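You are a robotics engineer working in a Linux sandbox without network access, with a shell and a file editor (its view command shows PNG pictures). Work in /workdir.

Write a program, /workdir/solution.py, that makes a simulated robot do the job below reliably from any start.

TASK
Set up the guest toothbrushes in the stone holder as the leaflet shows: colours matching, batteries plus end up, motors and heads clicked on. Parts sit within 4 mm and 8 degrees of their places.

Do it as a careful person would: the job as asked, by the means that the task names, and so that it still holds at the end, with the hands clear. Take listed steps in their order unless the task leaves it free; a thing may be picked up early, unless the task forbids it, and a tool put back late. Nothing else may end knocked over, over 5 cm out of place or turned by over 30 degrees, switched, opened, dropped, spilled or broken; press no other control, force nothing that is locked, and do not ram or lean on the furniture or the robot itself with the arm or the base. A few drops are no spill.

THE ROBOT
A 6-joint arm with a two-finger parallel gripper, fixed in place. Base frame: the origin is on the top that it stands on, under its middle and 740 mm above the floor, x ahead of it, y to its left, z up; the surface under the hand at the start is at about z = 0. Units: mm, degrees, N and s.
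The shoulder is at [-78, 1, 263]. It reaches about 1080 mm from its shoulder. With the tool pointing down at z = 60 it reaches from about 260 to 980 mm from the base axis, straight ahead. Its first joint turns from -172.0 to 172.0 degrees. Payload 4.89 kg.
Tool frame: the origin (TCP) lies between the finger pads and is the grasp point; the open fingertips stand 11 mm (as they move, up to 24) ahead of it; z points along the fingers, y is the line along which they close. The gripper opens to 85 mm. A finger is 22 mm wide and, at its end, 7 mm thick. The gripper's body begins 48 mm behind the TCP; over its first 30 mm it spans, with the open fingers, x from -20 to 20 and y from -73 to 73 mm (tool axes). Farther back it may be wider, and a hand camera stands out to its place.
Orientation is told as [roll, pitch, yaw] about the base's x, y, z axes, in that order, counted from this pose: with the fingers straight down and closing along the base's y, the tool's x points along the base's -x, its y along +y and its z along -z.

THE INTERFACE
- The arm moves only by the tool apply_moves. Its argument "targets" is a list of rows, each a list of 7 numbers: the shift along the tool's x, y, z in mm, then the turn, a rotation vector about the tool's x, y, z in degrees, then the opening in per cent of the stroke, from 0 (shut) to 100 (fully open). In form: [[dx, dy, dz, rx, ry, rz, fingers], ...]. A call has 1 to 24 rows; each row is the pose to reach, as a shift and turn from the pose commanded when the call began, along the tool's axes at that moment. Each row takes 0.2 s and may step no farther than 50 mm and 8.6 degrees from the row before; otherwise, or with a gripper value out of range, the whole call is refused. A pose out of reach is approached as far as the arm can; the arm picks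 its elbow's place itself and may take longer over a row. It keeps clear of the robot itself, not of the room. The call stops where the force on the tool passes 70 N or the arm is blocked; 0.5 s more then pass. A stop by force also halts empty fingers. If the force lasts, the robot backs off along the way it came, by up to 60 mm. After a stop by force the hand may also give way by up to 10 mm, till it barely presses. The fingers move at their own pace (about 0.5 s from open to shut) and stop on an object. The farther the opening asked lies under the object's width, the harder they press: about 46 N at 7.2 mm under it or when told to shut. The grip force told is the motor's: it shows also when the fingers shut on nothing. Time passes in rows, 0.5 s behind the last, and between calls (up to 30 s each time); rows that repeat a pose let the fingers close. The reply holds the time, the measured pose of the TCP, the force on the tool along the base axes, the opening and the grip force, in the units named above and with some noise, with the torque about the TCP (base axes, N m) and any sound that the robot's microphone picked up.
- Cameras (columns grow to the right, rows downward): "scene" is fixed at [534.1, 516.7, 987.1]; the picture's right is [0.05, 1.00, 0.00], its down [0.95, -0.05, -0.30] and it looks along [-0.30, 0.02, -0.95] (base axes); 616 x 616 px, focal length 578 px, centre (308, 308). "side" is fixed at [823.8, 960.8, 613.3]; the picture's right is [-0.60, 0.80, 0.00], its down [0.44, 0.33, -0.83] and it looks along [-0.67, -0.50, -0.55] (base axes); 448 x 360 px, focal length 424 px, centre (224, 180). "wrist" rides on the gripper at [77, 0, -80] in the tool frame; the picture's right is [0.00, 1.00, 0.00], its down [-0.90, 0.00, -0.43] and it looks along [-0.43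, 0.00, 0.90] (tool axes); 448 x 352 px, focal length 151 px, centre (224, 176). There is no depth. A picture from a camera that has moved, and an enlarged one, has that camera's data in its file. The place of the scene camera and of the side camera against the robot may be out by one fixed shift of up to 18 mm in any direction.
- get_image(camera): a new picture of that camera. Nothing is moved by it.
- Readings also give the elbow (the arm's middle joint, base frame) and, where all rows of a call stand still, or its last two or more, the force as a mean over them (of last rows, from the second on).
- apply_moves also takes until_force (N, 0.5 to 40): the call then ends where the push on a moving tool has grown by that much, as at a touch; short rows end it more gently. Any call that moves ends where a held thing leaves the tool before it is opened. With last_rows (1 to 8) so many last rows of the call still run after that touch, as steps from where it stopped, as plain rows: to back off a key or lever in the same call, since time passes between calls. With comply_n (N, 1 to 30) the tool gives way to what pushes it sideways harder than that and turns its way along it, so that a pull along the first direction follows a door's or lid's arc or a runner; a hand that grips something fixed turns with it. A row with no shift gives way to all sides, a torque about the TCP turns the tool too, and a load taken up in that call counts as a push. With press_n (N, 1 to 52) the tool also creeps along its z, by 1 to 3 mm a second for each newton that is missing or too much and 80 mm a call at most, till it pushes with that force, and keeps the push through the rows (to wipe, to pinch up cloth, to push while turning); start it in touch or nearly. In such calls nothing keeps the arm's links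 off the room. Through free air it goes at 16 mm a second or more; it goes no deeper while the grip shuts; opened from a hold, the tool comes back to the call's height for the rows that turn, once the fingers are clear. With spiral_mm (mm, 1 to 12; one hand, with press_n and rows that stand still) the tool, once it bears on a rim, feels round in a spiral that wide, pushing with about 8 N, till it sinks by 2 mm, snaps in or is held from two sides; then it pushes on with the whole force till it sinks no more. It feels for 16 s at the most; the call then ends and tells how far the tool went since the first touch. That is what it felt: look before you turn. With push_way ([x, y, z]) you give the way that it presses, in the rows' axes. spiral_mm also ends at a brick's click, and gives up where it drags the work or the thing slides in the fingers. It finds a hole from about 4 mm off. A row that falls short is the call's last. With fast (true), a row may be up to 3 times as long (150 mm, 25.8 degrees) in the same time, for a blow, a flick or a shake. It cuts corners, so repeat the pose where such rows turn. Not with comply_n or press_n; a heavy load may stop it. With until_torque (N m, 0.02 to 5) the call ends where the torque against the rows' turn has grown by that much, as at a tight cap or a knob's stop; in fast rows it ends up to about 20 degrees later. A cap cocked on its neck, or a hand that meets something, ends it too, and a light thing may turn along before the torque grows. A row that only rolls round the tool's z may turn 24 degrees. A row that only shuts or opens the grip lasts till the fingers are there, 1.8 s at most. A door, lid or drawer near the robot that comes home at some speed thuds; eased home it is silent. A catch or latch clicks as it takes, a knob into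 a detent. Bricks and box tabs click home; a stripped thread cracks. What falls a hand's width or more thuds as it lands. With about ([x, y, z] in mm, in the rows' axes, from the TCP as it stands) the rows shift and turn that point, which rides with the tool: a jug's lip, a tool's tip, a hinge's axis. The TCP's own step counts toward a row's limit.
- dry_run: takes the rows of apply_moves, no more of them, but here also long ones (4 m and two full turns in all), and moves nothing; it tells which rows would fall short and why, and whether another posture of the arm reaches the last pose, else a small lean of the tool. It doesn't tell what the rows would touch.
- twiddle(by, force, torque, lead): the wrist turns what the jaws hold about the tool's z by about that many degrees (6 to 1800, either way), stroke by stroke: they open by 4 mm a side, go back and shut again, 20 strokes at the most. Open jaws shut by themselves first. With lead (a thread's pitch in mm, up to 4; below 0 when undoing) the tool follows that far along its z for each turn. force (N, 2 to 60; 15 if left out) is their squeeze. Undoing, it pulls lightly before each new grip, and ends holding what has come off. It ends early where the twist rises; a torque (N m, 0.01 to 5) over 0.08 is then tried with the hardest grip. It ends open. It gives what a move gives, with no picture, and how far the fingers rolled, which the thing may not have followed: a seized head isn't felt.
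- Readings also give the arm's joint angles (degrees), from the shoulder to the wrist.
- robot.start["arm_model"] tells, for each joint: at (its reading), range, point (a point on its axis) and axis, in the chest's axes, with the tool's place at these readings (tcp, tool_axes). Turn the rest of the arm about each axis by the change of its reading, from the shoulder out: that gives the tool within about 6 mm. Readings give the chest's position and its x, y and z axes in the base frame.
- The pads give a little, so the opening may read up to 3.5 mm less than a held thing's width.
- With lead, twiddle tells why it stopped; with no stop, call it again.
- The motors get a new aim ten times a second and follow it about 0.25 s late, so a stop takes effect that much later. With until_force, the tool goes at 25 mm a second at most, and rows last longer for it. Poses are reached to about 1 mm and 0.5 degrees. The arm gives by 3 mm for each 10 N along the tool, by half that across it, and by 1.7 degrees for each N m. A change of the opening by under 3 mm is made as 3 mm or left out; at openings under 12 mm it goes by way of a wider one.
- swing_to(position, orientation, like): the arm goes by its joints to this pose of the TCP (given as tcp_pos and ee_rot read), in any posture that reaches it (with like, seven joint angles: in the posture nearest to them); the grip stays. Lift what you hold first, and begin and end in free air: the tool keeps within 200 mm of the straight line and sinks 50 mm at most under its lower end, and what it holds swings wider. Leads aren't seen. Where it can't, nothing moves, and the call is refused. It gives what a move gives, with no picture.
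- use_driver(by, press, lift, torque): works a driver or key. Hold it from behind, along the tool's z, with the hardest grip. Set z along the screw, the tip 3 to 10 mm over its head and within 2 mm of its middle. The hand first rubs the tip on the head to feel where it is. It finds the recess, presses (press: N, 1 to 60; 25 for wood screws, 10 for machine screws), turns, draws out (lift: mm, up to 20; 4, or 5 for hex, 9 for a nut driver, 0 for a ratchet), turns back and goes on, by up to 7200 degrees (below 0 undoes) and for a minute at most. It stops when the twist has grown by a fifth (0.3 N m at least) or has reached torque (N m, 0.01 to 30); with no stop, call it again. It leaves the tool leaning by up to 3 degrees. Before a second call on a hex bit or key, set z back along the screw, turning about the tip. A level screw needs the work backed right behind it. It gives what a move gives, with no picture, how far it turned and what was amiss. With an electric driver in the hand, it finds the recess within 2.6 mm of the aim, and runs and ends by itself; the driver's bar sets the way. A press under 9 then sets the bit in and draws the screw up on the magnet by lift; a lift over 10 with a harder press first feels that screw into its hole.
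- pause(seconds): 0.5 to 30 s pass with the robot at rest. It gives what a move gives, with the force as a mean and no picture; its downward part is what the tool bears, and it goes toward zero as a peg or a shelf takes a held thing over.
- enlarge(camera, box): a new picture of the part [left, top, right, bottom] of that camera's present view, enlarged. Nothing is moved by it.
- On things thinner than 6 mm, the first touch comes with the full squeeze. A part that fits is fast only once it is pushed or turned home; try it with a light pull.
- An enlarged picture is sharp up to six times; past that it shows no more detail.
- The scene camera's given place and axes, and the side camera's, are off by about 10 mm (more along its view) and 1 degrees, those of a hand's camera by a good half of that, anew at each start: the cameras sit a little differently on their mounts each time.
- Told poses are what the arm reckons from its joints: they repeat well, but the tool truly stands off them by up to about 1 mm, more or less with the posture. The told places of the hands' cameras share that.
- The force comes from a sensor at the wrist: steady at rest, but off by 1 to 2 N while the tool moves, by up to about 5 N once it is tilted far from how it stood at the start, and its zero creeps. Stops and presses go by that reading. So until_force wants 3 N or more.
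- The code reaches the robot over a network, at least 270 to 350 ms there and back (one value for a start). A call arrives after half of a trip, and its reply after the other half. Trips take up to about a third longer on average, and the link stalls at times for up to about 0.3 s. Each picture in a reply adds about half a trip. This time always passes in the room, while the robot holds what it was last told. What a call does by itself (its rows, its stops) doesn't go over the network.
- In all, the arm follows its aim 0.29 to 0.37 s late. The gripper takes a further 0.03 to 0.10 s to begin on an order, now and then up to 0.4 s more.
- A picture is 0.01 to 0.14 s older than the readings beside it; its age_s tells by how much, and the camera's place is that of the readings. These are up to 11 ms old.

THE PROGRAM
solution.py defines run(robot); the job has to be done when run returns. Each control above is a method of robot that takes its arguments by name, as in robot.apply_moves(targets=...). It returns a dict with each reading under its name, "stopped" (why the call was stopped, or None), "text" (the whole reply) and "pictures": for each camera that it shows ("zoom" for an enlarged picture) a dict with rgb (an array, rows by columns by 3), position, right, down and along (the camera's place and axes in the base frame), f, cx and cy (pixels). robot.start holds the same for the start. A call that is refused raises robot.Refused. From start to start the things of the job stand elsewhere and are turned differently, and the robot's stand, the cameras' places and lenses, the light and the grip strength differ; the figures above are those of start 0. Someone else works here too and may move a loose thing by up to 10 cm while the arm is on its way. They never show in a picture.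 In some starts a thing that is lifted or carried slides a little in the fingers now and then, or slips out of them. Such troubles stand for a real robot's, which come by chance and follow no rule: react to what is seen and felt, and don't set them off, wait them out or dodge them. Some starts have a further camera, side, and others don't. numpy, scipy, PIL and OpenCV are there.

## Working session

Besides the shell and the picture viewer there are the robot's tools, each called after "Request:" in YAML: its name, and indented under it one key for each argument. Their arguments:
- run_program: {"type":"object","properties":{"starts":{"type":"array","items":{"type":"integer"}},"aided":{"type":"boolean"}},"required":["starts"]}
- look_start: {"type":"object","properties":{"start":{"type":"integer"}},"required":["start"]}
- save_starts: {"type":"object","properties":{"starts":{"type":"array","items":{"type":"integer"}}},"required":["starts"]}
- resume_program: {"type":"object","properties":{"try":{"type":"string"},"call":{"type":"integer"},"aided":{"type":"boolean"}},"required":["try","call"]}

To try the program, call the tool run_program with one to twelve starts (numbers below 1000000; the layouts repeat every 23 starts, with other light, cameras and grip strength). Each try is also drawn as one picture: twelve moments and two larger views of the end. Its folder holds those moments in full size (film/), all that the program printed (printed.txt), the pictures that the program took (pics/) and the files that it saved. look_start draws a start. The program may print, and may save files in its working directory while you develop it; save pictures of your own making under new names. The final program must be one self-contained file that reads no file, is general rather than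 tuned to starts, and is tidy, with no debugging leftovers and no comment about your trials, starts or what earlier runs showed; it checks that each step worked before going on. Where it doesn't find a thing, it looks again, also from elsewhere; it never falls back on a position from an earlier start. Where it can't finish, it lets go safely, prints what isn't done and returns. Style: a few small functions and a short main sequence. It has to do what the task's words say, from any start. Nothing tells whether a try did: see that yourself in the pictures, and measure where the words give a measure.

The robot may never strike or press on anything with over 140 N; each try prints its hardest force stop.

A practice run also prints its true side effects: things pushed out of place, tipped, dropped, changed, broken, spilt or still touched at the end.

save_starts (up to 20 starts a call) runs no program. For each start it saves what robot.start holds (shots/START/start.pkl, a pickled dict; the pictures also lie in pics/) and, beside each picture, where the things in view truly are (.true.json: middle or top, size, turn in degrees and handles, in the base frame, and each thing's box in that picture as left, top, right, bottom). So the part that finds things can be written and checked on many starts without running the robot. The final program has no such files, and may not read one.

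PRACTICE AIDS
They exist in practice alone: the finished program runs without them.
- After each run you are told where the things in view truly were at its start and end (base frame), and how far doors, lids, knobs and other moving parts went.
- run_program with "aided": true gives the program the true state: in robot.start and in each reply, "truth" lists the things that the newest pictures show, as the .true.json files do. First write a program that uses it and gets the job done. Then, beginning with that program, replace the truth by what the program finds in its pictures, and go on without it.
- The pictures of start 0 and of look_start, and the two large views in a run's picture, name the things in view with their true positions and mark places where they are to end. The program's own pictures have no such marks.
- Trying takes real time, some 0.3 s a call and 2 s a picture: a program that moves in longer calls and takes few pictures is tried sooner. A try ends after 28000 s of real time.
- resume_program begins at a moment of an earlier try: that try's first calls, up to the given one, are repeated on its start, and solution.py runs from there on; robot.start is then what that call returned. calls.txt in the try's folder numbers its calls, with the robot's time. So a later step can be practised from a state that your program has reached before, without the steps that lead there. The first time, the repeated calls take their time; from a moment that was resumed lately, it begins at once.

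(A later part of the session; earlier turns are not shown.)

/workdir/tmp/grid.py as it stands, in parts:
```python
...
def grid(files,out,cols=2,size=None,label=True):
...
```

```bash
cd /workdir && cat dev/lib0.py dev/vis0.py dev/kin.py dev/ecommon.py
```

```text
import numpy as np, cv2, pickle
from scipy.spatial.transform import Rotation as Rot
DOWN=np.diag([-1.,1,-1]); UP=np.array([0,0,1.])
def rot(v): return Rot.from_rotvec(np.radians(v)).as_matrix()
def rvec(R): return np.degrees(Rot.from_matrix(R).as_rotvec())
def down(yaw): return rot([0,0,yaw])@DOWN
class Arm:
    def __init__(s,robot):
        s.robot=robot; s.take(robot.start); s.grip=100; s.log=[]
    def take(s,r):
        s.r=r
        if 'tcp_pos' in r:
            s.p=np.array(r['tcp_pos']); s.R=Rot.from_euler('xyz',r['ee_rot'],degrees=True).as_matrix()@DOWN
        return r
    def rows(s,p,R,step=45,turn=8):
        d=s.R.T@(np.array(p,float)-s.p); w=rvec(s.R.T@R)
        n=int(max(np.linalg.norm(d)/step,np.linalg.norm(w)/turn))+1
        return [[*(d*k/n),*(w*k/n),s.grip] for k in range(1,n+1)]
    def go(s,p,R=None,step=45,fine=False,**kw):
        R=s.R if R is None else R
        for _ in range(6):
            rows=s.rows(p,R,step)
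            r=s.take(s.robot.apply_moves(targets=[[float(x) for x in q] for q in rows[:24]],**kw))
            if r['stopped']: print('STOP',r['stopped']); return r
            if len(rows)<=24: break
        if fine:
            r=s.take(s.robot.apply_moves(targets=[[float(x) for x in q] for q in s.rows(p,R)]))
        return r
    def jaws(s,w):
        s.grip=float(np.clip(w/85*100,0,100))
        return s.take(s.robot.apply_moves(targets=[[0,0,0,0,0,0,s.grip]]*2))
    def pic(s,cam,box=None,tag=''):
        r=s.robot.get_image(camera=cam) if box is None else s.robot.enlarge(camera=cam,box=[int(round(b)) for b in box])
        p=list(r['pictures'].values())[0]
        s.log.append(dict(p,tag=tag,cam=cam,p=s.p.copy(),R=s.R.copy(),truth=r.get('truth')))
        s.truth=r.get('truth')
        return p
    def wrist_zoom(s,pt,size,tag=''):
        c=s.p+s.R@[77,0,-80]; A=s.R@np.array([[0,1,0],[-.9032,0,-.4292],[-.4292,0,.9032]]).T
        q=A.T@(np.array(pt)-c); u=224+150.6*q[0]/q[2]; v=176+150.6*q[1]/q[2]; h=150.6*size/2/q[2]
        return s.pic('wrist',[max(u-h,0),max(v-h*.785,0),min(u+h,448),min(v+h*.785,352)],tag)
    def fix_zoom(s,cam,pt,size,tag=''):
        c=s.robot.start['pictures'][cam]; u,v=proj(c,pt); h=c['f']*size/2/np.linalg.norm(np.array(pt)-c['position']); H,W=c['rgb'].shape[:2]
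        return s.pic(cam,[max(u-h,0),max(v-h*H/W,0),min(u+h,W),min(v+h*H/W,H)],tag)
    def save(s): pickle.dump(s.log,open('log.pkl','wb'))
    def say(s,t=''):
        r=s.r; print(t,r['tcp_pos'],r['ee_rot'],'F',r['contact_force'],'T',r['wrist_torque'],'w',r['gripper_width'],r['grip_force'],r['stopped'],[l for l in r['text'].split('\n') if l.split(':')[0] not in ('time_s','tcp_pos','ee_rot','contact_force','wrist_torque','gripper_width','grip_force','joint angles','elbow','chest position','chest axes') and not l.startswith('joints allow')])
def proj(c,P):
    q=(np.array(P,float)-c['position'])@np.array([c['right'],c['down'],c['along']]).T
    return q[...,:2]/q[...,2:]*c['f']+[c['cx'],c['cy']]
import numpy as np, cv2
from scipy.spatial.transform import Rotation as Rot
from scipy.ndimage import map_coordinates
from scipy.optimize import least_squares
def rot(v): return Rot.from_rotvec(np.radians(v)).as_matrix()
def pose(p=(0,0,0),v=(0,0,0)):
    T=np.eye(4); T[:3,:3]=rot(v); T[:3,3]=p; return T
def put(T,P): return P@T[:3,:3].T+T[:3,3]
class Pic:
    def __init__(s,d,fix=np.eye(4)):
        s.rgb=d['rgb']; s.f=d['f']; s.c=np.array([d['cx'],d['cy']])-.5
        s.told=np.eye(4); s.told[:3,:3]=Rot.from_matrix(np.array([d['right'],d['down'],d['along']]).T).as_matrix(); s.told[:3,3]=d['position']
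        s.T=s.told@fix
        s.lab=cv2.GaussianBlur(cv2.cvtColor(s.rgb.astype(np.float32)/255,cv2.COLOR_RGB2Lab),(0,0),1.0)
    def px(s,P,T=None):
        T=s.T if T is None else T
        q=(P-T[:3,3])@T[:3,:3]
        return q[...,:2]/q[...,2:]*s.f+s.c
A=np.linspace(0,2*np.pi,60,endpoint=False)
def ring(z,r,ry=None,x=0,y=0): return np.c_[x+r*np.cos(A),y+(r if ry is None else ry)*np.sin(A),np.full(len(A),z)]
def lathe(*zr): return np.vstack([ring(*q) for q in zr])
def box(x,y,z): return np.array([[a,b,c] for a in x for b in y for c in z],float)
def paint(pic,model,T,flat=False):
    lab=np.full(pic.rgb.shape[:2],-1,np.int16); hulls={}
    order=range(len(model)) if flat else np.argsort([-np.linalg.norm(put(T,v.mean(0))-pic.T[:3,3]) for _,v in model])
    for k in order:
        uv=pic.px(put(T,model[k][1])); h=cv2.convexHull(uv.astype(np.float32),returnPoints=False)[:,0]
        cv2.fillConvexPoly(lab,np.round(uv[h]*16).astype(np.int32),int(k),shift=4); hulls[k]=h
    return lab,hulls
def outline(pic,model,T,flat=False,gap=4):
    lab,hulls=paint(pic,model,T,flat); H,W=lab.shape; out=[]
    col=np.array([c for c,_ in model]+['none'])
    for k,h in hulls.items():
        V=model[k][1]; a,b=h,np.roll(h,-1); uv=pic.px(put(T,V)); d=uv[b]-uv[a]; L=np.linalg.norm(d,axis=1); S=np.r_[0,np.cumsum(L)]
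        s=np.arange(gap/2,S[-1],gap); i=np.searchsorted(S,s)-1; t=((s-S[i])/L[i])[:,None]
        P=V[a[i]]*(1-t)+V[b[i]]*t; q=pic.px(put(T,P)); n=(d/np.maximum(L,1e-9)[:,None])[i][:,::-1]*[1,-1]
        n*=np.sign(np.sum(n*(q-uv.mean(0)),1))[:,None]
        ok=(q[:,0]>5)&(q[:,0]<W-6)&(q[:,1]>5)&(q[:,1]<H-6)
        at=lambda u: lab[np.clip(np.round(u[:,1]).astype(int),0,H-1),np.clip(np.round(u[:,0]).astype(int),0,W-1)]
        ok&=(at(q-2*n)==k)&(col[at(q+2*n)]!=col[k])
        rank=list(hulls); ok&=np.array([o<0 or rank.index(o)<rank.index(k) for o in at(q+2*n)],bool)
        out.append((np.full(ok.sum(),k),a[i][ok],b[i][ok],t[ok],n[ok]))
    return [np.concatenate(x) for x in zip(*out)]
def points(model,k,a,b,t):
    off=np.r_[0,np.cumsum([len(v) for _,v in model])]; V=np.vstack([v for _,v in model])
    return V[off[k]+a]*(1-t)+V[off[k]+b]*t
def search(pic,q,n,reach):
    s=np.arange(-reach-1.5,reach+1.6,.5); u=q[:,None]+n[:,None]*s[:,None]
    prof=cv2.remap(pic.lab,u[...,0].astype(np.float32),u[...,1].astype(np.float32),cv2.INTER_LINEAR,borderMode=cv2.BORDER_REPLICATE)
    g=np.linalg.norm(prof[:,4:]-prof[:,:-4],axis=2); s=s[2:-2]
    w=g*np.exp(-.5*(s/reach)**2); w[:,1:-1]*=(g[:,1:-1]>=g[:,2:])&(g[:,1:-1]>=g[:,:-2])
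    j=np.argmax(w[:,1:-1],1)+1; r=np.arange(len(q)); l,m,h=g[r,j-1],g[r,j],g[r,j+1]
    return s[j]+np.clip(.25*(h-l)/np.maximum(2*m-l-h,1e-6),-.5,.5), m*(w[r,j]>0)
def bundle(pics,make,x0,reaches=(20,10,5,3,3),flat=False,prior=None):
    """make(x) -> model, T, fix"""
    x=np.array(x0,float)
    for reach in reaches:
        model,T,fix=make(x); obs=[]
        for p in pics:
            p.T=p.told@fix; k,a,b,t,n=outline(p,model,T,flat)
            if len(k)<3: continue
            q=p.px(put(T,points(model,k,a,b,t))); d,g=search(p,q,n,reach)
            obs.append((p,k,a,b,t,n,q+n*d[:,None],np.clip(g/8,0,1)))
        def res(x):
            model,T,fix=make(x)
            r=[np.sum((p.px(put(T,points(model,k,a,b,t)),p.told@fix)-q)*n,1)*w for p,k,a,b,t,n,q,w in obs]
            return np.concatenate(r+[(x-x0)*(1e-2 if prior is None else prior)])
        s=least_squares(res,x,loss='cauchy',f_scale=reach/5,max_nfev=15); x=s.x
    return x,obs,s.fun
def draw(p,model,T,flat=False):
    im=cv2.resize(p.rgb[:,:,::-1],None,fx=1.5,fy=1.5,interpolation=cv2.INTER_CUBIC); k,a,b,t,n=outline(p,model,T,flat)
    for u in (p.px(put(T,points(model,k,a,b,t)))+.5)*1.5-.5: im[int(round(u[1])),int(round(u[0]))]=(255,0,255)
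    return im
BASE=np.array([60.,0,263]); UPPER,FORE,SIDE,WRIST,HAND=425,392,134,100,242
def unit(v): return v/np.maximum(np.linalg.norm(v,axis=-1,keepdims=True),1e-9)
def dot(a,b): return np.sum(a*b,-1)
def ik(T):
    z=T[...,:3,2]; c=T[...,:3,3]-HAND*z-BASE
    q1=np.arctan2(c[...,1],c[...,0])-np.arcsin(np.minimum(SIDE/np.hypot(c[...,0],c[...,1]),1))
    er=np.stack([np.cos(q1),np.sin(q1),0*q1],-1); et=np.cross(UP,er); u=unit(np.cross(z,et)); w=c-WRIST*u
    r,h=dot(w,er),w[...,2]
    q3=np.arccos(np.clip((r*r+h*h-UPPER**2-FORE**2)/(2*UPPER*FORE),-1,1))
    q2=np.arctan2(r,h)-np.arctan2(FORE*np.sin(q3),UPPER+FORE*np.cos(q3))
    q4=q2+q3+np.arctan2(u[...,2],dot(u,er))
    q6=np.arctan2(dot(T[...,:3,0],np.cross(u,z)),-dot(T[...,:3,0],u))
    return np.degrees(np.stack([q1,q2,q3,q4,np.arccos(dot(z,et)),q6],-1))
def fk(q):
    q1,q2,q3,q4,q5,q6=np.moveaxis(np.radians(q),-1,0)[...,None]
    er=np.cos(q1)*[1,0,0]+np.sin(q1)*[0,1,0]; et=np.cross(UP,er); way=lambda a:np.sin(a)*er+np.cos(a)*UP
    elbow=BASE+UPPER*way(q2); w=elbow+FORE*way(q2+q3); u=way(q2+q3-q4+np.pi/2)
    z=np.cos(q5)*et+np.sin(q5)*np.cross(et,u); x=np.sin(q6)*np.cross(u,z)-np.cos(q6)*u
    T=np.zeros(x.shape[:-1]+(4,4)); T[...,3,3]=1
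    T[...,:3,:]=np.stack([x,np.cross(z,x),z,w+SIDE*et+WRIST*u+HAND*z],-1)
    return T,elbow,w,w+SIDE*et
HP=np.array([216.36,516.39,0]); HY=83.12
def pocket(x): return HP+rot([0,0,HY])@[x,0,0]
def Z(p,z): return np.array([p[0],p[1],z])
def over(a,p,R,z=200):
    a.go(Z(a.p,max(z,a.p[2]))); a.go(Z(p,z),R)
def fine(a,p,R): a.go(np.array(p)+[0,0,2.5],R); a.go(p,R)
def touch(a,d,f,step=4):
    r=a.go(a.p+[0,0,-d],step=step,until_force=f); say(a,'touch'); return r
def say(a,t):
    r=a.r; print(t,r['tcp_pos'],r['ee_rot'],'F',r['contact_force'],'w',r['gripper_width'],r['grip_force'],{k:str(v)[:150] for k,v in r.items() if v and k not in ('text','time_s','tcp_pos','ee_rot','contact_force','wrist_torque','gripper_width','grip_force','joint angles','elbow','chest position','chest axes','truth','pictures','mean force') and not k.startswith('joints allow')})
def inhand(a,tag): a.wrist_zoom(a.p+a.R@[0,0,25],120,tag)
def tr(a,*names):
    a.pic('wrist'); print([(t['name'],t['centre'],t['yaw'],t['tilt'],t['foot_top_z']) for t in a.truth if any(n in t['name'] for n in names)])
```

View /workdir/start0/pics/000_scene.png

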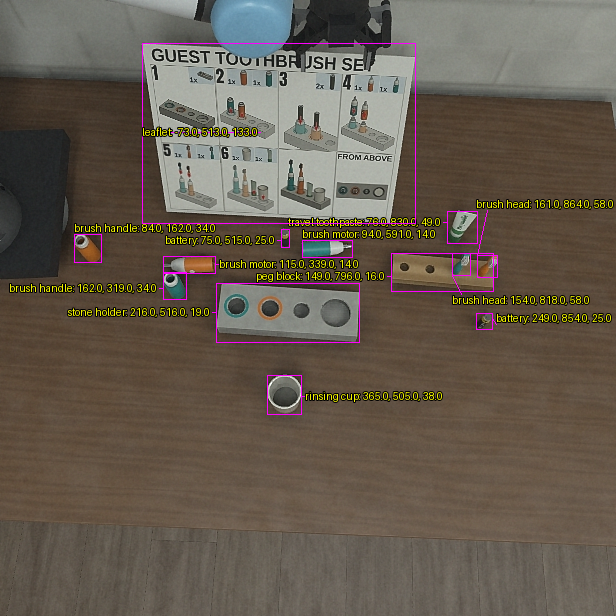

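```bash
cd /workdir && cat tmp/grid.py tmp/tr.py tmp/showlog.py; ls shots shots/0 shots/0/pics; cat shots/0/pics/*scene*.true.json | head -60; cat dev/dry.py; cat dev/e5.py dev/e6.py
```

```text
import sys,cv2,numpy as np
def grid(files,out,cols=2,size=None,label=True):
    ims=[cv2.imread(f) if isinstance(f,str) else f for f in files]
    if size: ims=[cv2.resize(i,(size,int(i.shape[0]*size/i.shape[1])),interpolation=cv2.INTER_AREA if size<i.shape[1] else cv2.INTER_CUBIC) for i in ims]
    h=max(i.shape[0] for i in ims);w=max(i.shape[1] for i in ims)
    rows=(len(ims)+cols-1)//cols
    o=np.zeros((rows*h,cols*w,3),np.uint8)
    for k,i in enumerate(ims):
        i=i.copy()
        if label and isinstance(files[k],str): cv2.putText(i,files[k].split('/')[-1][:-4],(4,14),0,.5,(0,255,255),1)
        o[k//cols*h:k//cols*h+i.shape[0],k%cols*w:k%cols*w+i.shape[1]]=i
    cv2.imwrite(out,o)
if __name__=='__main__':
    grid(sys.argv[4:],sys.argv[1],int(sys.argv[2]),int(sys.argv[3]) or None)
import json,glob,os,numpy as np
ids=sorted(int(os.path.basename(d)) for d in glob.glob('shots/*'))
def truth(i):
    T={}
    for c in ('scene','side','wrist'):
        for t in json.load(open(f'shots/{i}/pics/000_{c}.true.json'))['things']:
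            T[(t['name'],tuple(t['centre']))]=t
    return sorted(T.values(),key=lambda t:t['name'])
if __name__=='__main__':
  from collections import Counter
  C=Counter()
  for i in ids:
    T=truth(i)
    for t in T: C[(t['name'],tuple(t['size']),t['tilt'],tuple(t['foot_top_z']),tuple(k for k in t if k not in('name','centre','size','yaw','tilt','foot_top_z','box')))]+=1
    print(i,len(T),' '.join(f"{t['name'].split()[-1][:4]}({t['centre'][0]:.0f},{t['centre'][1]:.0f},{t['yaw']:.0f})" for t in T))
  for k in sorted(C): print(k,C[k])
import sys,pickle,cv2
sys.path.insert(0,'tmp')
from grid import grid
L=pickle.load(open(sys.argv[1]+'/log.pkl','rb'))
idx=eval(sys.argv[2]); cols=int(sys.argv[3]); size=int(sys.argv[4]) if len(sys.argv)>4 else None
ims=[]
for i in idx:
    im=L[i]['rgb'][:,:,::-1].copy(); cv2.putText(im,f"{i} {L[i]['tag']}",(4,14),0,.5,(0,255,255),1); ims.append(im)
grid(ims,'tmp/a.png',cols,size)
shots:
0
1
10
11
12
13
14
15
16
17
18
19
2
21
22
23
24
25
26
27
28
3
30
31
32
33
34
35
36
37
38
39
4
5
7
8
9

shots/0:
pics
start.pkl

shots/0/pics:
000_scene.json
000_scene.png
000_scene.true.json
000_side.json
000_side.png
000_side.true.json
000_wrist.json
000_wrist.png
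000_wrist.true.json
{"time_s": 0.0, "things": [{"name": "stone holder", "centre": [216.0, 516.0, 19.0], "size": [240.0, 80.0, 38.0], "yaw": 83.0, "tilt": 0, "foot_top_z": [0.0, 38.0], "box": [216, 283, 359, 342]}, {"name": "brush handle", "centre": [162.0, 319.0, 34.0], "size": [28.0, 28.0, 68.0], "yaw": -5.0, "tilt": 0, "foot_top_z": [0.0, 68.0], "box": [163, 272, 186, 299]}, {"name": "battery", "centre": [75.0, 515.0, 25.0], "size": [14.0, 14.0, 50.0], "yaw": 2.0, "tilt": 0, "foot_top_z": [0.0, 51.0], "box": [281, 229, 289, 247]}, {"name": "brush handle", "centre": [84.0, 162.0, 34.0], "size": [28.0, 28.0, 68.0], "yaw": -30.0, "tilt": 0, "foot_top_z": [0.0, 68.0], "box": [74, 234, 101, 262]}, {"name": "battery", "centre": [249.0, 854.0, 25.0], "size": [14.0, 14.0, 50.0], "yaw": 68.0, "tilt": 0, "foot_top_z": [0.0, 51.0], "box": [476, 313, 492, 329]}, {"name": "travel toothpaste", "centre": [76.0, 830.0, 49.0], "size": [33.0, 25.0, 97.0], "yaw": 73.0, "tilt": 0, "foot_top_z": [0.0, 97.0], "box": [447, 211, 477, 243]}, {"name": "rinsing cup", "centre": [365.0, 505.0, 38.0], "size": [54.0, 53.0, 75.0], "yaw": -90.0, "tilt": 0, "foot_top_z": [0.0, 75.0], "box": [267, 375, 301, 414]}, {"name": "brush motor", "centre": [94.0, 591.0, 14.0], "size": [28.0, 28.0, 90.0], "yaw": 92.0, "tilt": 91, "foot_top_z": [-1.0, 28.0], "box": [302, 240, 352, 257]}, {"name": "brush head", "centre": [154.0, 818.0, 58.0], "size": [14.0, 19.0, 75.0], "yaw": 82.0, "tilt": 0, "foot_top_z": [20.0, 95.0], "box": [452, 253, 470, 275]}, {"name": "brush motor", "centre": [115.0, 339.0, 14.0], "size": [28.0, 28.0, 90.0], "yaw": -91.0, "tilt": 91, "foot_top_z": [-1.0, 28.0], "box": [163, 256, 215, 273]}, {"name": "brush head", "centre": [161.0, 864.0, 58.0], "size": [14.0, 19.0, 75.0], "yaw": 82.0, "tilt":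 0, "foot_top_z": [20.0, 95.0], "box": [477, 255, 497, 277]}, {"name": "leaflet", "centre": [-73.0, 513.0, 133.0], "size": [420.0, 193.0, 265.0], "yaw": 84.0, "tilt": 0, "foot_top_z": [0.0, 265.0], "box": [142, 43, 415, 223]}, {"name": "peg block", "centre": [149.0, 796.0, 16.0], "size": [180.0, 50.0, 32.0], "yaw": 82.0, "tilt": 0, "foot_top_z": [0.0, 32.0], "box": [391, 253, 493, 291]}]}import sys,re,pickle; sys.path[:0]=['dev']
from lib0 import *; exec(open('dev/kin.py').read())
np.set_printoptions(precision=0,suppress=True,linewidth=200)
D=pickle.load(open('runs/012_start0/dry.pkl','rb'))
from collections import Counter
print(Counter(re.sub(r'[-\d., ]+',' ',t.split('(')[1].split(';')[0]) if '(' in t else t for _,t in D))
good=[];bad=[]
for Q,t in D:
    m=re.search(r'fall short: row (\d+)',t); k=int(m.group(1))-1 if m else 24
    good+=list(Q[:k]); 
    if m: bad.append(Q[k])
good=np.array(good);bad=np.array(bad); print(len(good),len(bad))
def feats(Q):
    T,e,w,w2=fk(Q); z=T[:,:3,2]; p=T[:,:3,3]; c=p-242*z
    ax=lambda P: np.hypot(np.hypot(P[:,0]-60,P[:,1]),np.maximum(P[:,2]-263,0))
    pl=lambda P: np.linalg.norm(np.maximum(abs(P-[10,0,85])-[150,130,15],0),axis=1)
    return np.c_[ax(w),ax(w2),ax(c),ax(p-120*z),ax(p),pl(w),pl(w2),pl(c),pl(p-160*z),pl(p-110*z),pl(p-60*z),pl(p),pl(p+T[:,:3,:3]@[84,0,-96]),ax(p+T[:,:3,:3]@[84,0,-96]),180-Q[:,2]]
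print('ax: w w2 c body tcp | plate: w w2 c 160 110 60 tcp cam | axcam, 180-q3')
G=feats(good);B=feats(bad); mn=G.min(0); print(mn); print((B<mn).sum(0)); print((B<mn+8).sum(0),(G<mn+8).sum(0))
un=~(B<mn+8).any(1); print(un.sum(),(G<mn+8).any(1).sum())
print(np.c_[B[un]-mn,bad[un]][:40])
pickle.dump((good,bad),open('tmp/gb.pkl','wb'))
def run(robot):
    a=Arm(robot); a.take(robot.pause(seconds=.5))
    ax=rot([0,0,91.95])@[1,0,0]; m=np.array([93.37,591.08,14])-45*ax
    R=down(91.95)@rot([0,50,0]); print('toolz',R[:,2],'toolx',R[:,0])
    # tool body over the tip, camera on top
    R=down(91.95+180)@rot([0,-50,0]); print('toolz',R[:,2],'toolx',R[:,0])
    if R[2,0]<0: R=R@rot([0,0,180])
    p=m+ax*30; p[2]=26.5
    a.jaws(42); over(a,p,R,200); say(a,'over'); fine(a,p,R); say(a,'at'); inhand(a,'motor open'); a.jaws(20); say(a,'grip'); inhand(a,'motor')
    M=np.eye(4); M[:3,:3]=R; M[:3,3]=a.p; foot=a.R.T@(m-a.p); axis=a.R.T@ax
    a.go(a.p+[0,0,180])
    R2=rot(np.cross(ax,UP)*90)@R
    spot=np.array([330,690,0.]); p2=spot-R2@foot; print(p2,R2@axis)
    a.go(p2+[0,0,170],R2); say(a,'turned'); inhand(a,'motor turned'); fine(a,p2+[0,0,8],R2); touch(a,14,5); a.jaws(44); say(a,'open'); a.go(a.p-R2[:,2]*50+[0,0,30]); a.go(a.p+[0,0,60]); tr(a,'motor')
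    a.save()
def fine(a,p,R):
    a.go(np.array(p)+[0,0,2.5],R); p0=a.p.copy(); a.take(a.robot.pause(seconds=.5)); p1=a.p.copy(); a.go(p,R); print('  fine',(p0-p).round(1),(p1-p).round(1),(a.p-p).round(1),rvec(R.T@a.R).round(1))
def run(robot):
    a=Arm(robot); a.take(robot.pause(seconds=.5)); a.grip=50
    m=[330.3,690.7,0]; R=down(2); R2=down(HY+90)
    over(a,m,R,150); fine(a,Z(m,58),R); a.jaws(18); say(a,'grip'); inhand(a,'motor')
    over(a,pocket(-90),down(90),200); a.go(a.p,R2); fine(a,Z(pocket(-90),58+93),R2); inhand(a,'motor over')
    touch(a,40,6); inhand(a,'motor touch')
    for i in range(9):
        a.go(a.p+[0,0,-2]); say(a,'push')
        if a.r['contact_force'][2]>48: break
    inhand(a,'pushed'); tr(a,'motor')
    a.go(a.p+[0,0,a.r['contact_force'][2]*.28]); say(a,'relax'); a.jaws(40); a.go(Z(a.p,220)); tr(a,'motor'); a.wrist_zoom(Z(pocket(-90),140),60,'shaft')
    h=[151.77,818.8,0]; R=down(81.6+90)
    a.jaws(22); over(a,h,R,220); a.go(Z(h,130)); fine(a,Z(h,20+52+24.5),R); inhand(a,'head open'); a.jaws(0); say(a,'grip head'); inhand(a,'head')
    a.go(a.p+[0,0,20],step=4); say(a,'pulled')
    over(a,pocket(-90),R2,260); inhand(a,'head carried'); fine(a,Z(pocket(-90),76.5+160),R2); inhand(a,'head over')
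    touch(a,30,4,step=2); inhand(a,'head touch')
    for i in range(9):
        a.go(a.p+[0,0,-2]); say(a,'push')
        if a.r['contact_force'][2]>35: break
    inhand(a,'pushed'); tr(a,'head')
    a.go(a.p+[0,0,a.r['contact_force'][2]*.28]); say(a,'relax'); a.jaws(24); a.go(Z(a.p,280)); tr(a,'head')
    a.save()
```

```bash
cd /workdir && python3 tmp/grid.py tmp/a.png 4 480 $(for i in 1 2 3 4 5 7 8 9 10 11 12 13; do echo shots/$i/pics/*scene.png; done); python3 tmp/grid.py tmp/b.png 4 480 $(for i in 14 15 16 17 18 19 21 22 23 24 25 26; do echo shots/$i/pics/*scene.png; done)
```

```text
(no output)
```

View /workdir/tmp/a.png

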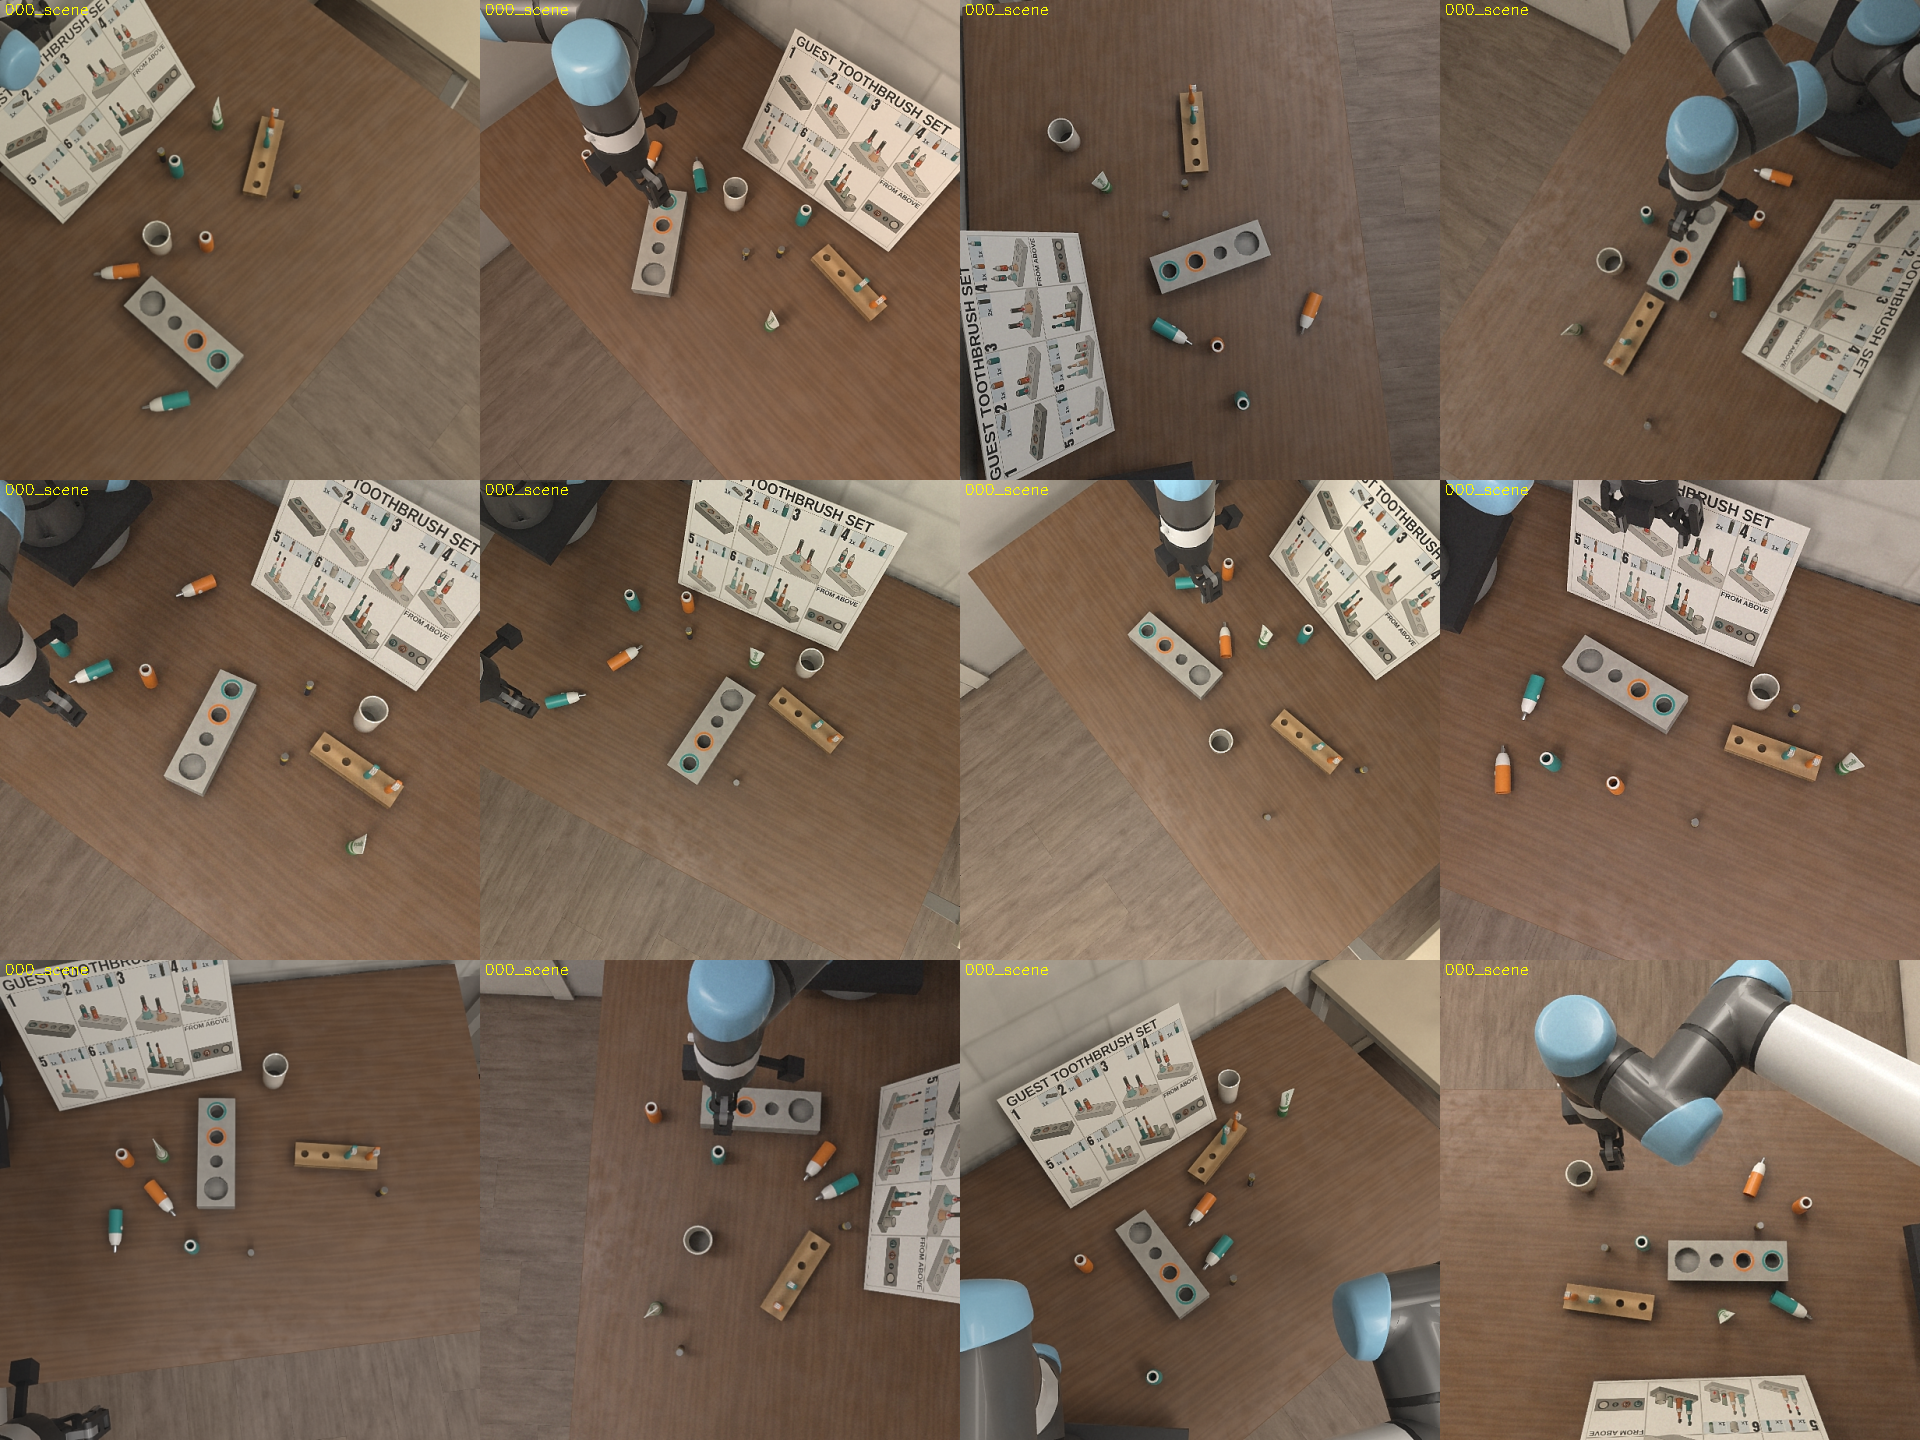

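View /workdir/tmp/b.png

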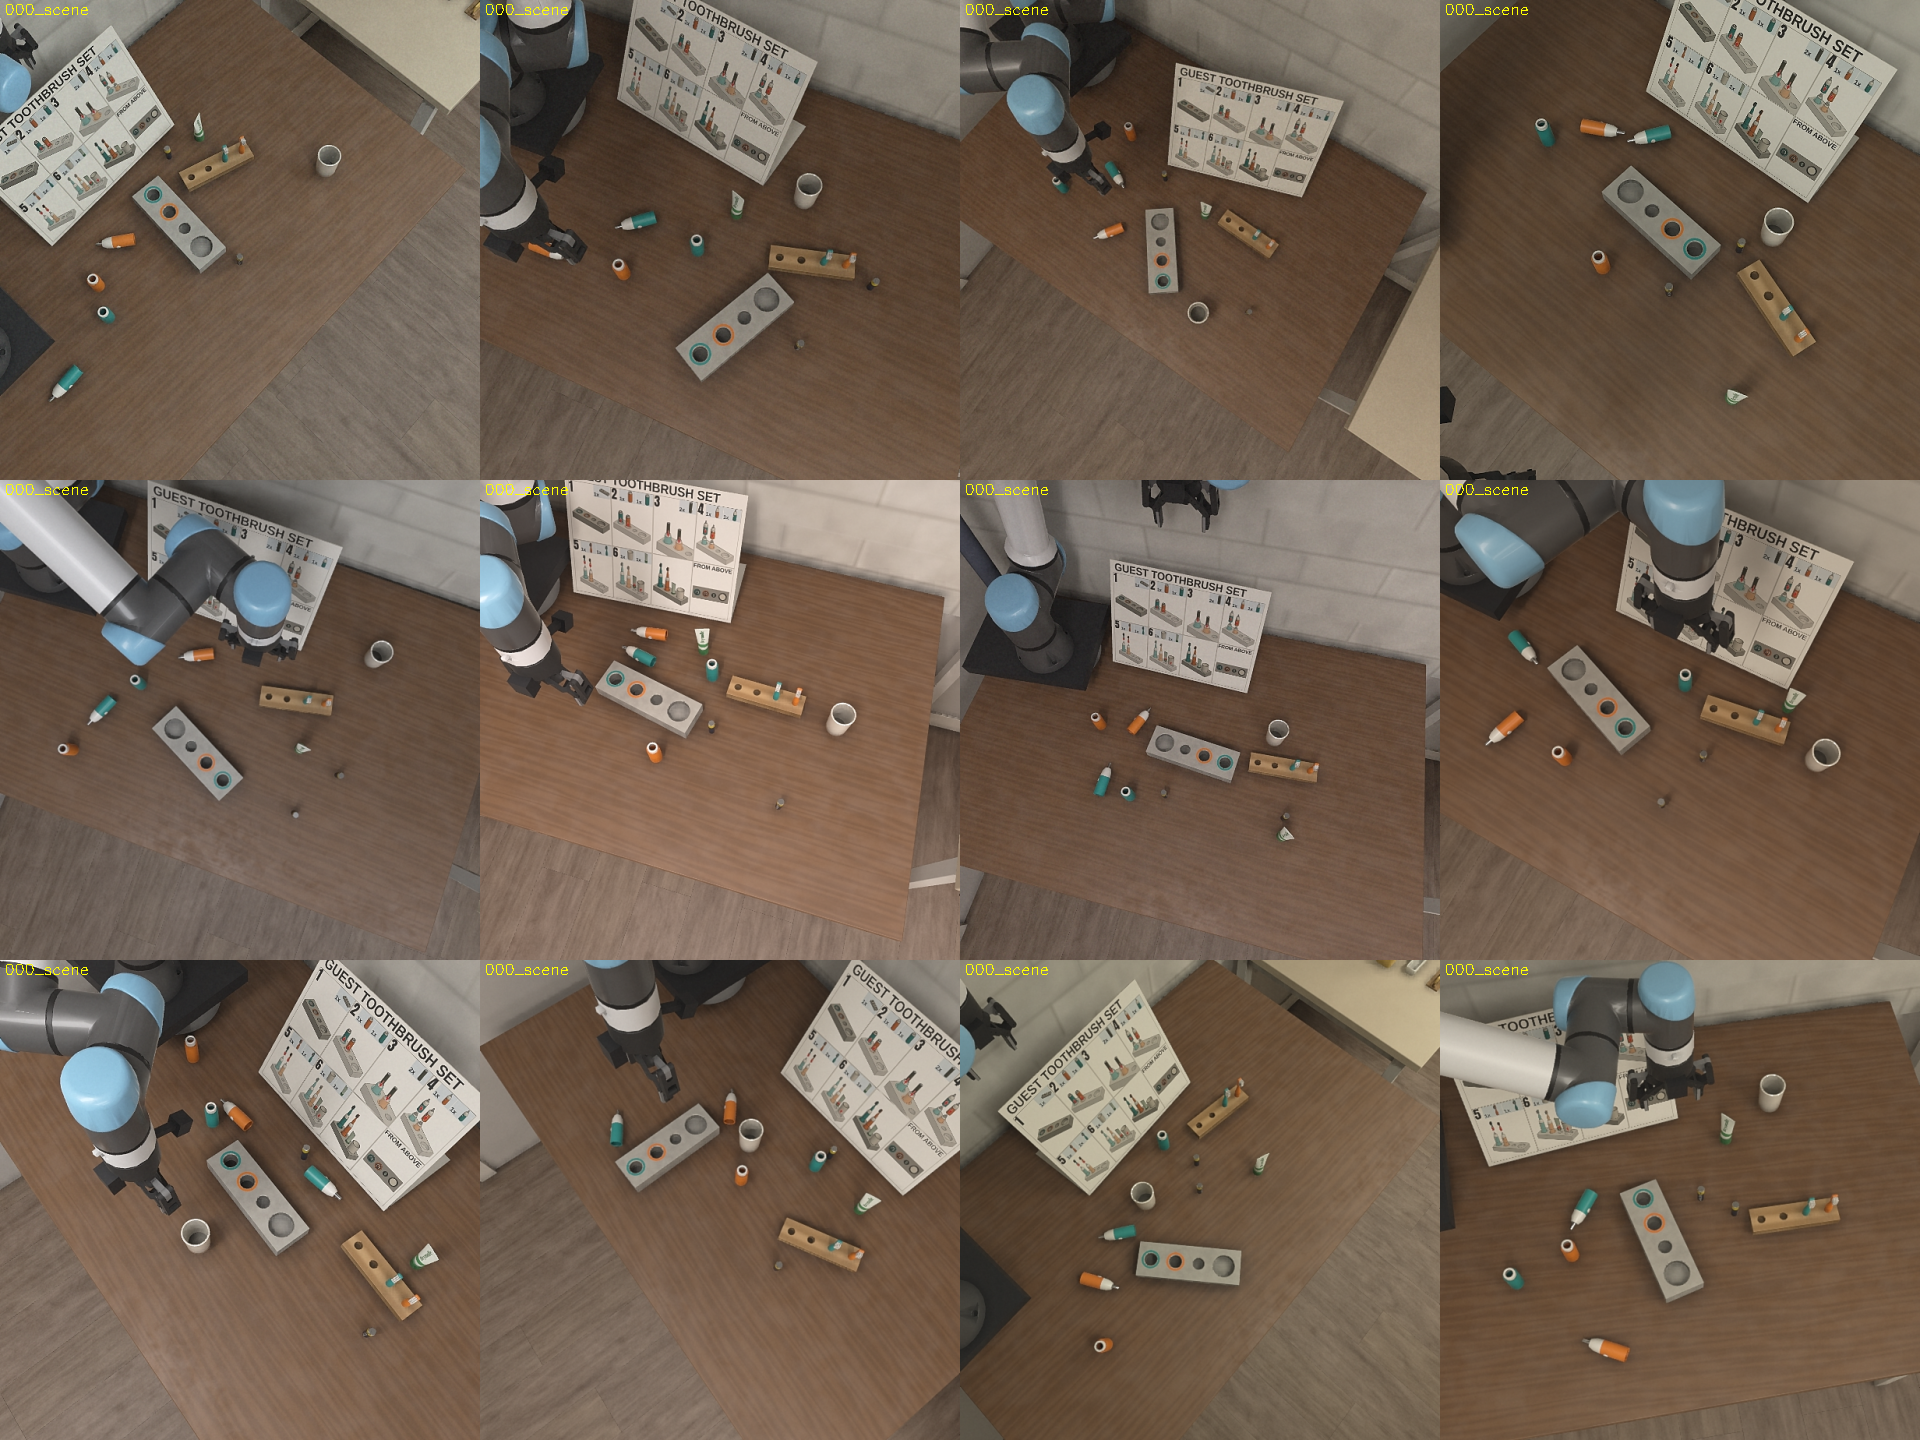

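```bash
cd /workdir && python3 -c "
import pickle
for r in ('005','006','007','008','009','010','011'):
    try:
        L=pickle.load(open(f'runs/{r}_start0/log.pkl','rb')); print(r,[(i,l['cam'][0],l['tag']) for i,l in enumerate(L)])
    except Exception as e: print(r,e)
"; python3 tmp/showlog.py runs/006_start0 "range(0,24)" 6 320
```

```text
005 [(0, 's', ''), (1, 's', ''), (2, 's', ''), (3, 's', ''), (4, 'w', ''), (5, 'w', 'rings'), (6, 'w', 'pockets'), (7, 'w', ''), (8, 'w', 'rings'), (9, 'w', 'pockets'), (10, 'w', ''), (11, 'w', 'rings'), (12, 'w', 'pockets'), (13, 'w', ''), (14, 'w', 'rings'), (15, 'w', 'pockets'), (16, 'w', ''), (17, 'w', 'rings'), (18, 'w', 'pockets'), (19, 'w', ''), (20, 'w', 'rings'), (21, 'w', 'pockets')]
006 [(0, 'w', 'rings'), (1, 'w', 'pockets'), (2, 'w', 'holder'), (3, 'w', 'rings'), (4, 'w', 'pockets'), (5, 'w', 'holder'), (6, 'w', 'rings'), (7, 'w', 'pockets'), (8, 'w', 'holder'), (9, 'w', 'rings'), (10, 'w', 'pockets'), (11, 'w', 'holder'), (12, 'w', 'rings'), (13, 'w', 'pockets'), (14, 'w', 'holder'), (15, 'w', 'rings'), (16, 'w', 'pockets'), (17, 'w', 'holder'), (18, 'w', 'rings'), (19, 'w', 'pockets'), (20, 'w', 'holder'), (21, 'w', 'cup'), (22, 'w', 'cup'), (23, 'w', 'cup'), (24, 'w', 'handle'), (25, 'w', 'handle'), (26, 'w', 'handle'), (27, 'w', 'motor'), (28, 'w', 'motor'), (29, 'w', 'battery'), (30, 'w', 'battery2'), (31, 'w', 'battery2'), (32, 'w', 'battery2'), (33, 'w', 'tube'), (34, 'w', 'tube'), (35, 'w', 'tube'), (36, 'w', 'heads'), (37, 'w', 'heads'), (38, 'w', 'heads'), (39, 'w', 'heads_side'), (40, 'w', 'heads_side'), (41, 'w', 'block'), (42, 'w', 'tube_side'), (43, 'w', 'tube_side'), (44, 'w', 'cup_side')]
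007 [(0, 'w', 'handle'), (1, 'w', 'handle over'), (2, 'w', 'batt'), (3, 'w', 'batt over'), (4, 'w', 'batt in'), (5, 'w', 'batt released'), (6, 's', ''), (7, 's', '')]
008 [Errno 2] No such file or directory: 'runs/008_start0/log.pkl'
009 [(0, 'w', 'motor open'), (1, 'w', 'motor'), (2, 'w', 'motor turned'), (3, 'w', '')]
010 [(0, 'w', 'motor'), (1, 'w', 'motor over'), (2, 'w', 'motor touch'), (3, 'w', 'pushed'), (4, 'w', ''), (5, 'w', ''), (6, 'w', 'shaft'), (7, 'w', 'head open'), (8, 'w', 'head'), (9, 'w', 'head carried'), (10, 'w', 'head over'), (11, 'w', 'head touch'), (12, 'w', 'pushed'), (13, 'w', ''), (14, 'w', '')]
011 [Errno 2] No such file or directory: 'runs/011_start0/log.pkl'
```

View /workdir/tmp/a.png

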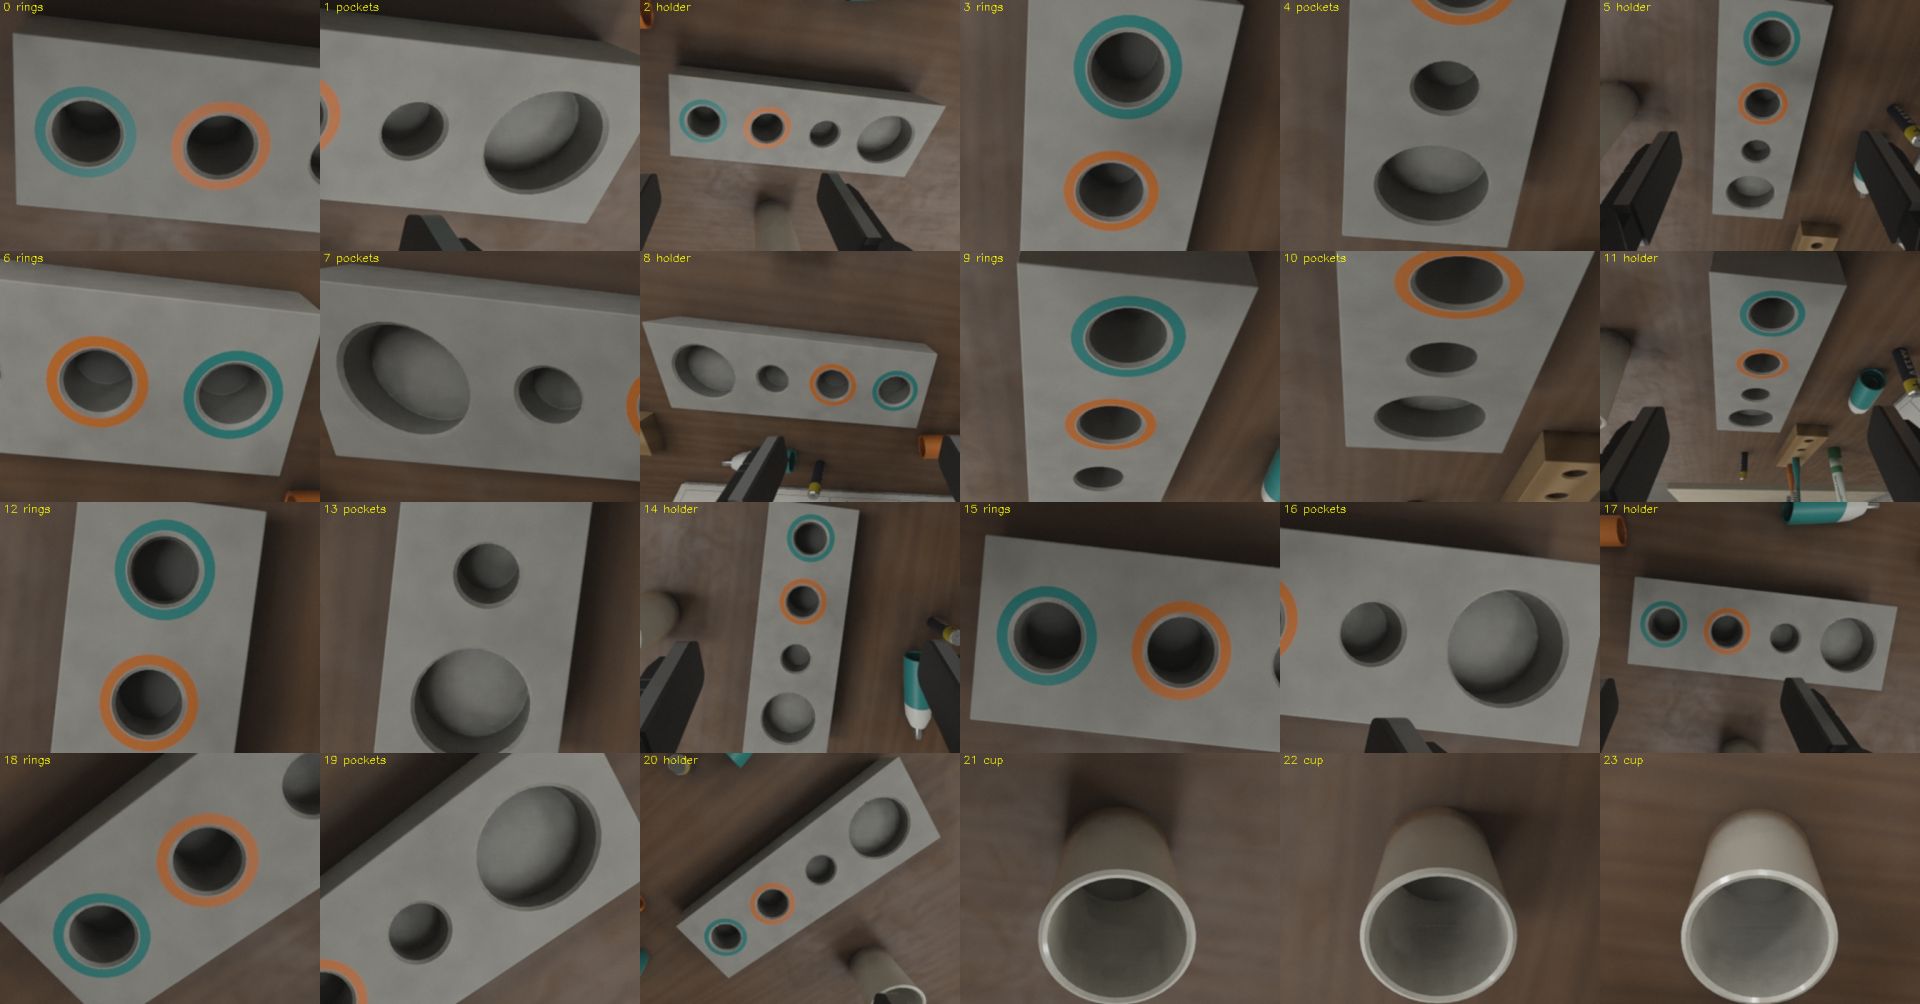

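```bash
cd /workdir && python3 tmp/showlog.py runs/006_start0 "range(24,45)" 7 280; cp tmp/a.png tmp/b.png; python3 - <<'E'
import pickle,sys,cv2
sys.path.insert(0,'tmp')
from grid import grid
ims=[]
for r,idx in (('007',range(6)),('009',range(3)),('010',[0,1,2,3,6,7,8,9,10,11,12,13])):
    L=pickle.load(open(f'runs/{r}_start0/log.pkl','rb'))
    for i in idx:
        im=L[i]['rgb'][:,:,::-1].copy(); cv2.putText(im,f"{r} {i} {L[i]['tag']}",(4,14),0,.5,(0,255,255),1); ims.append(im)
grid(ims,'tmp/a.png',7,280)
E
```

```text
(no output)
```

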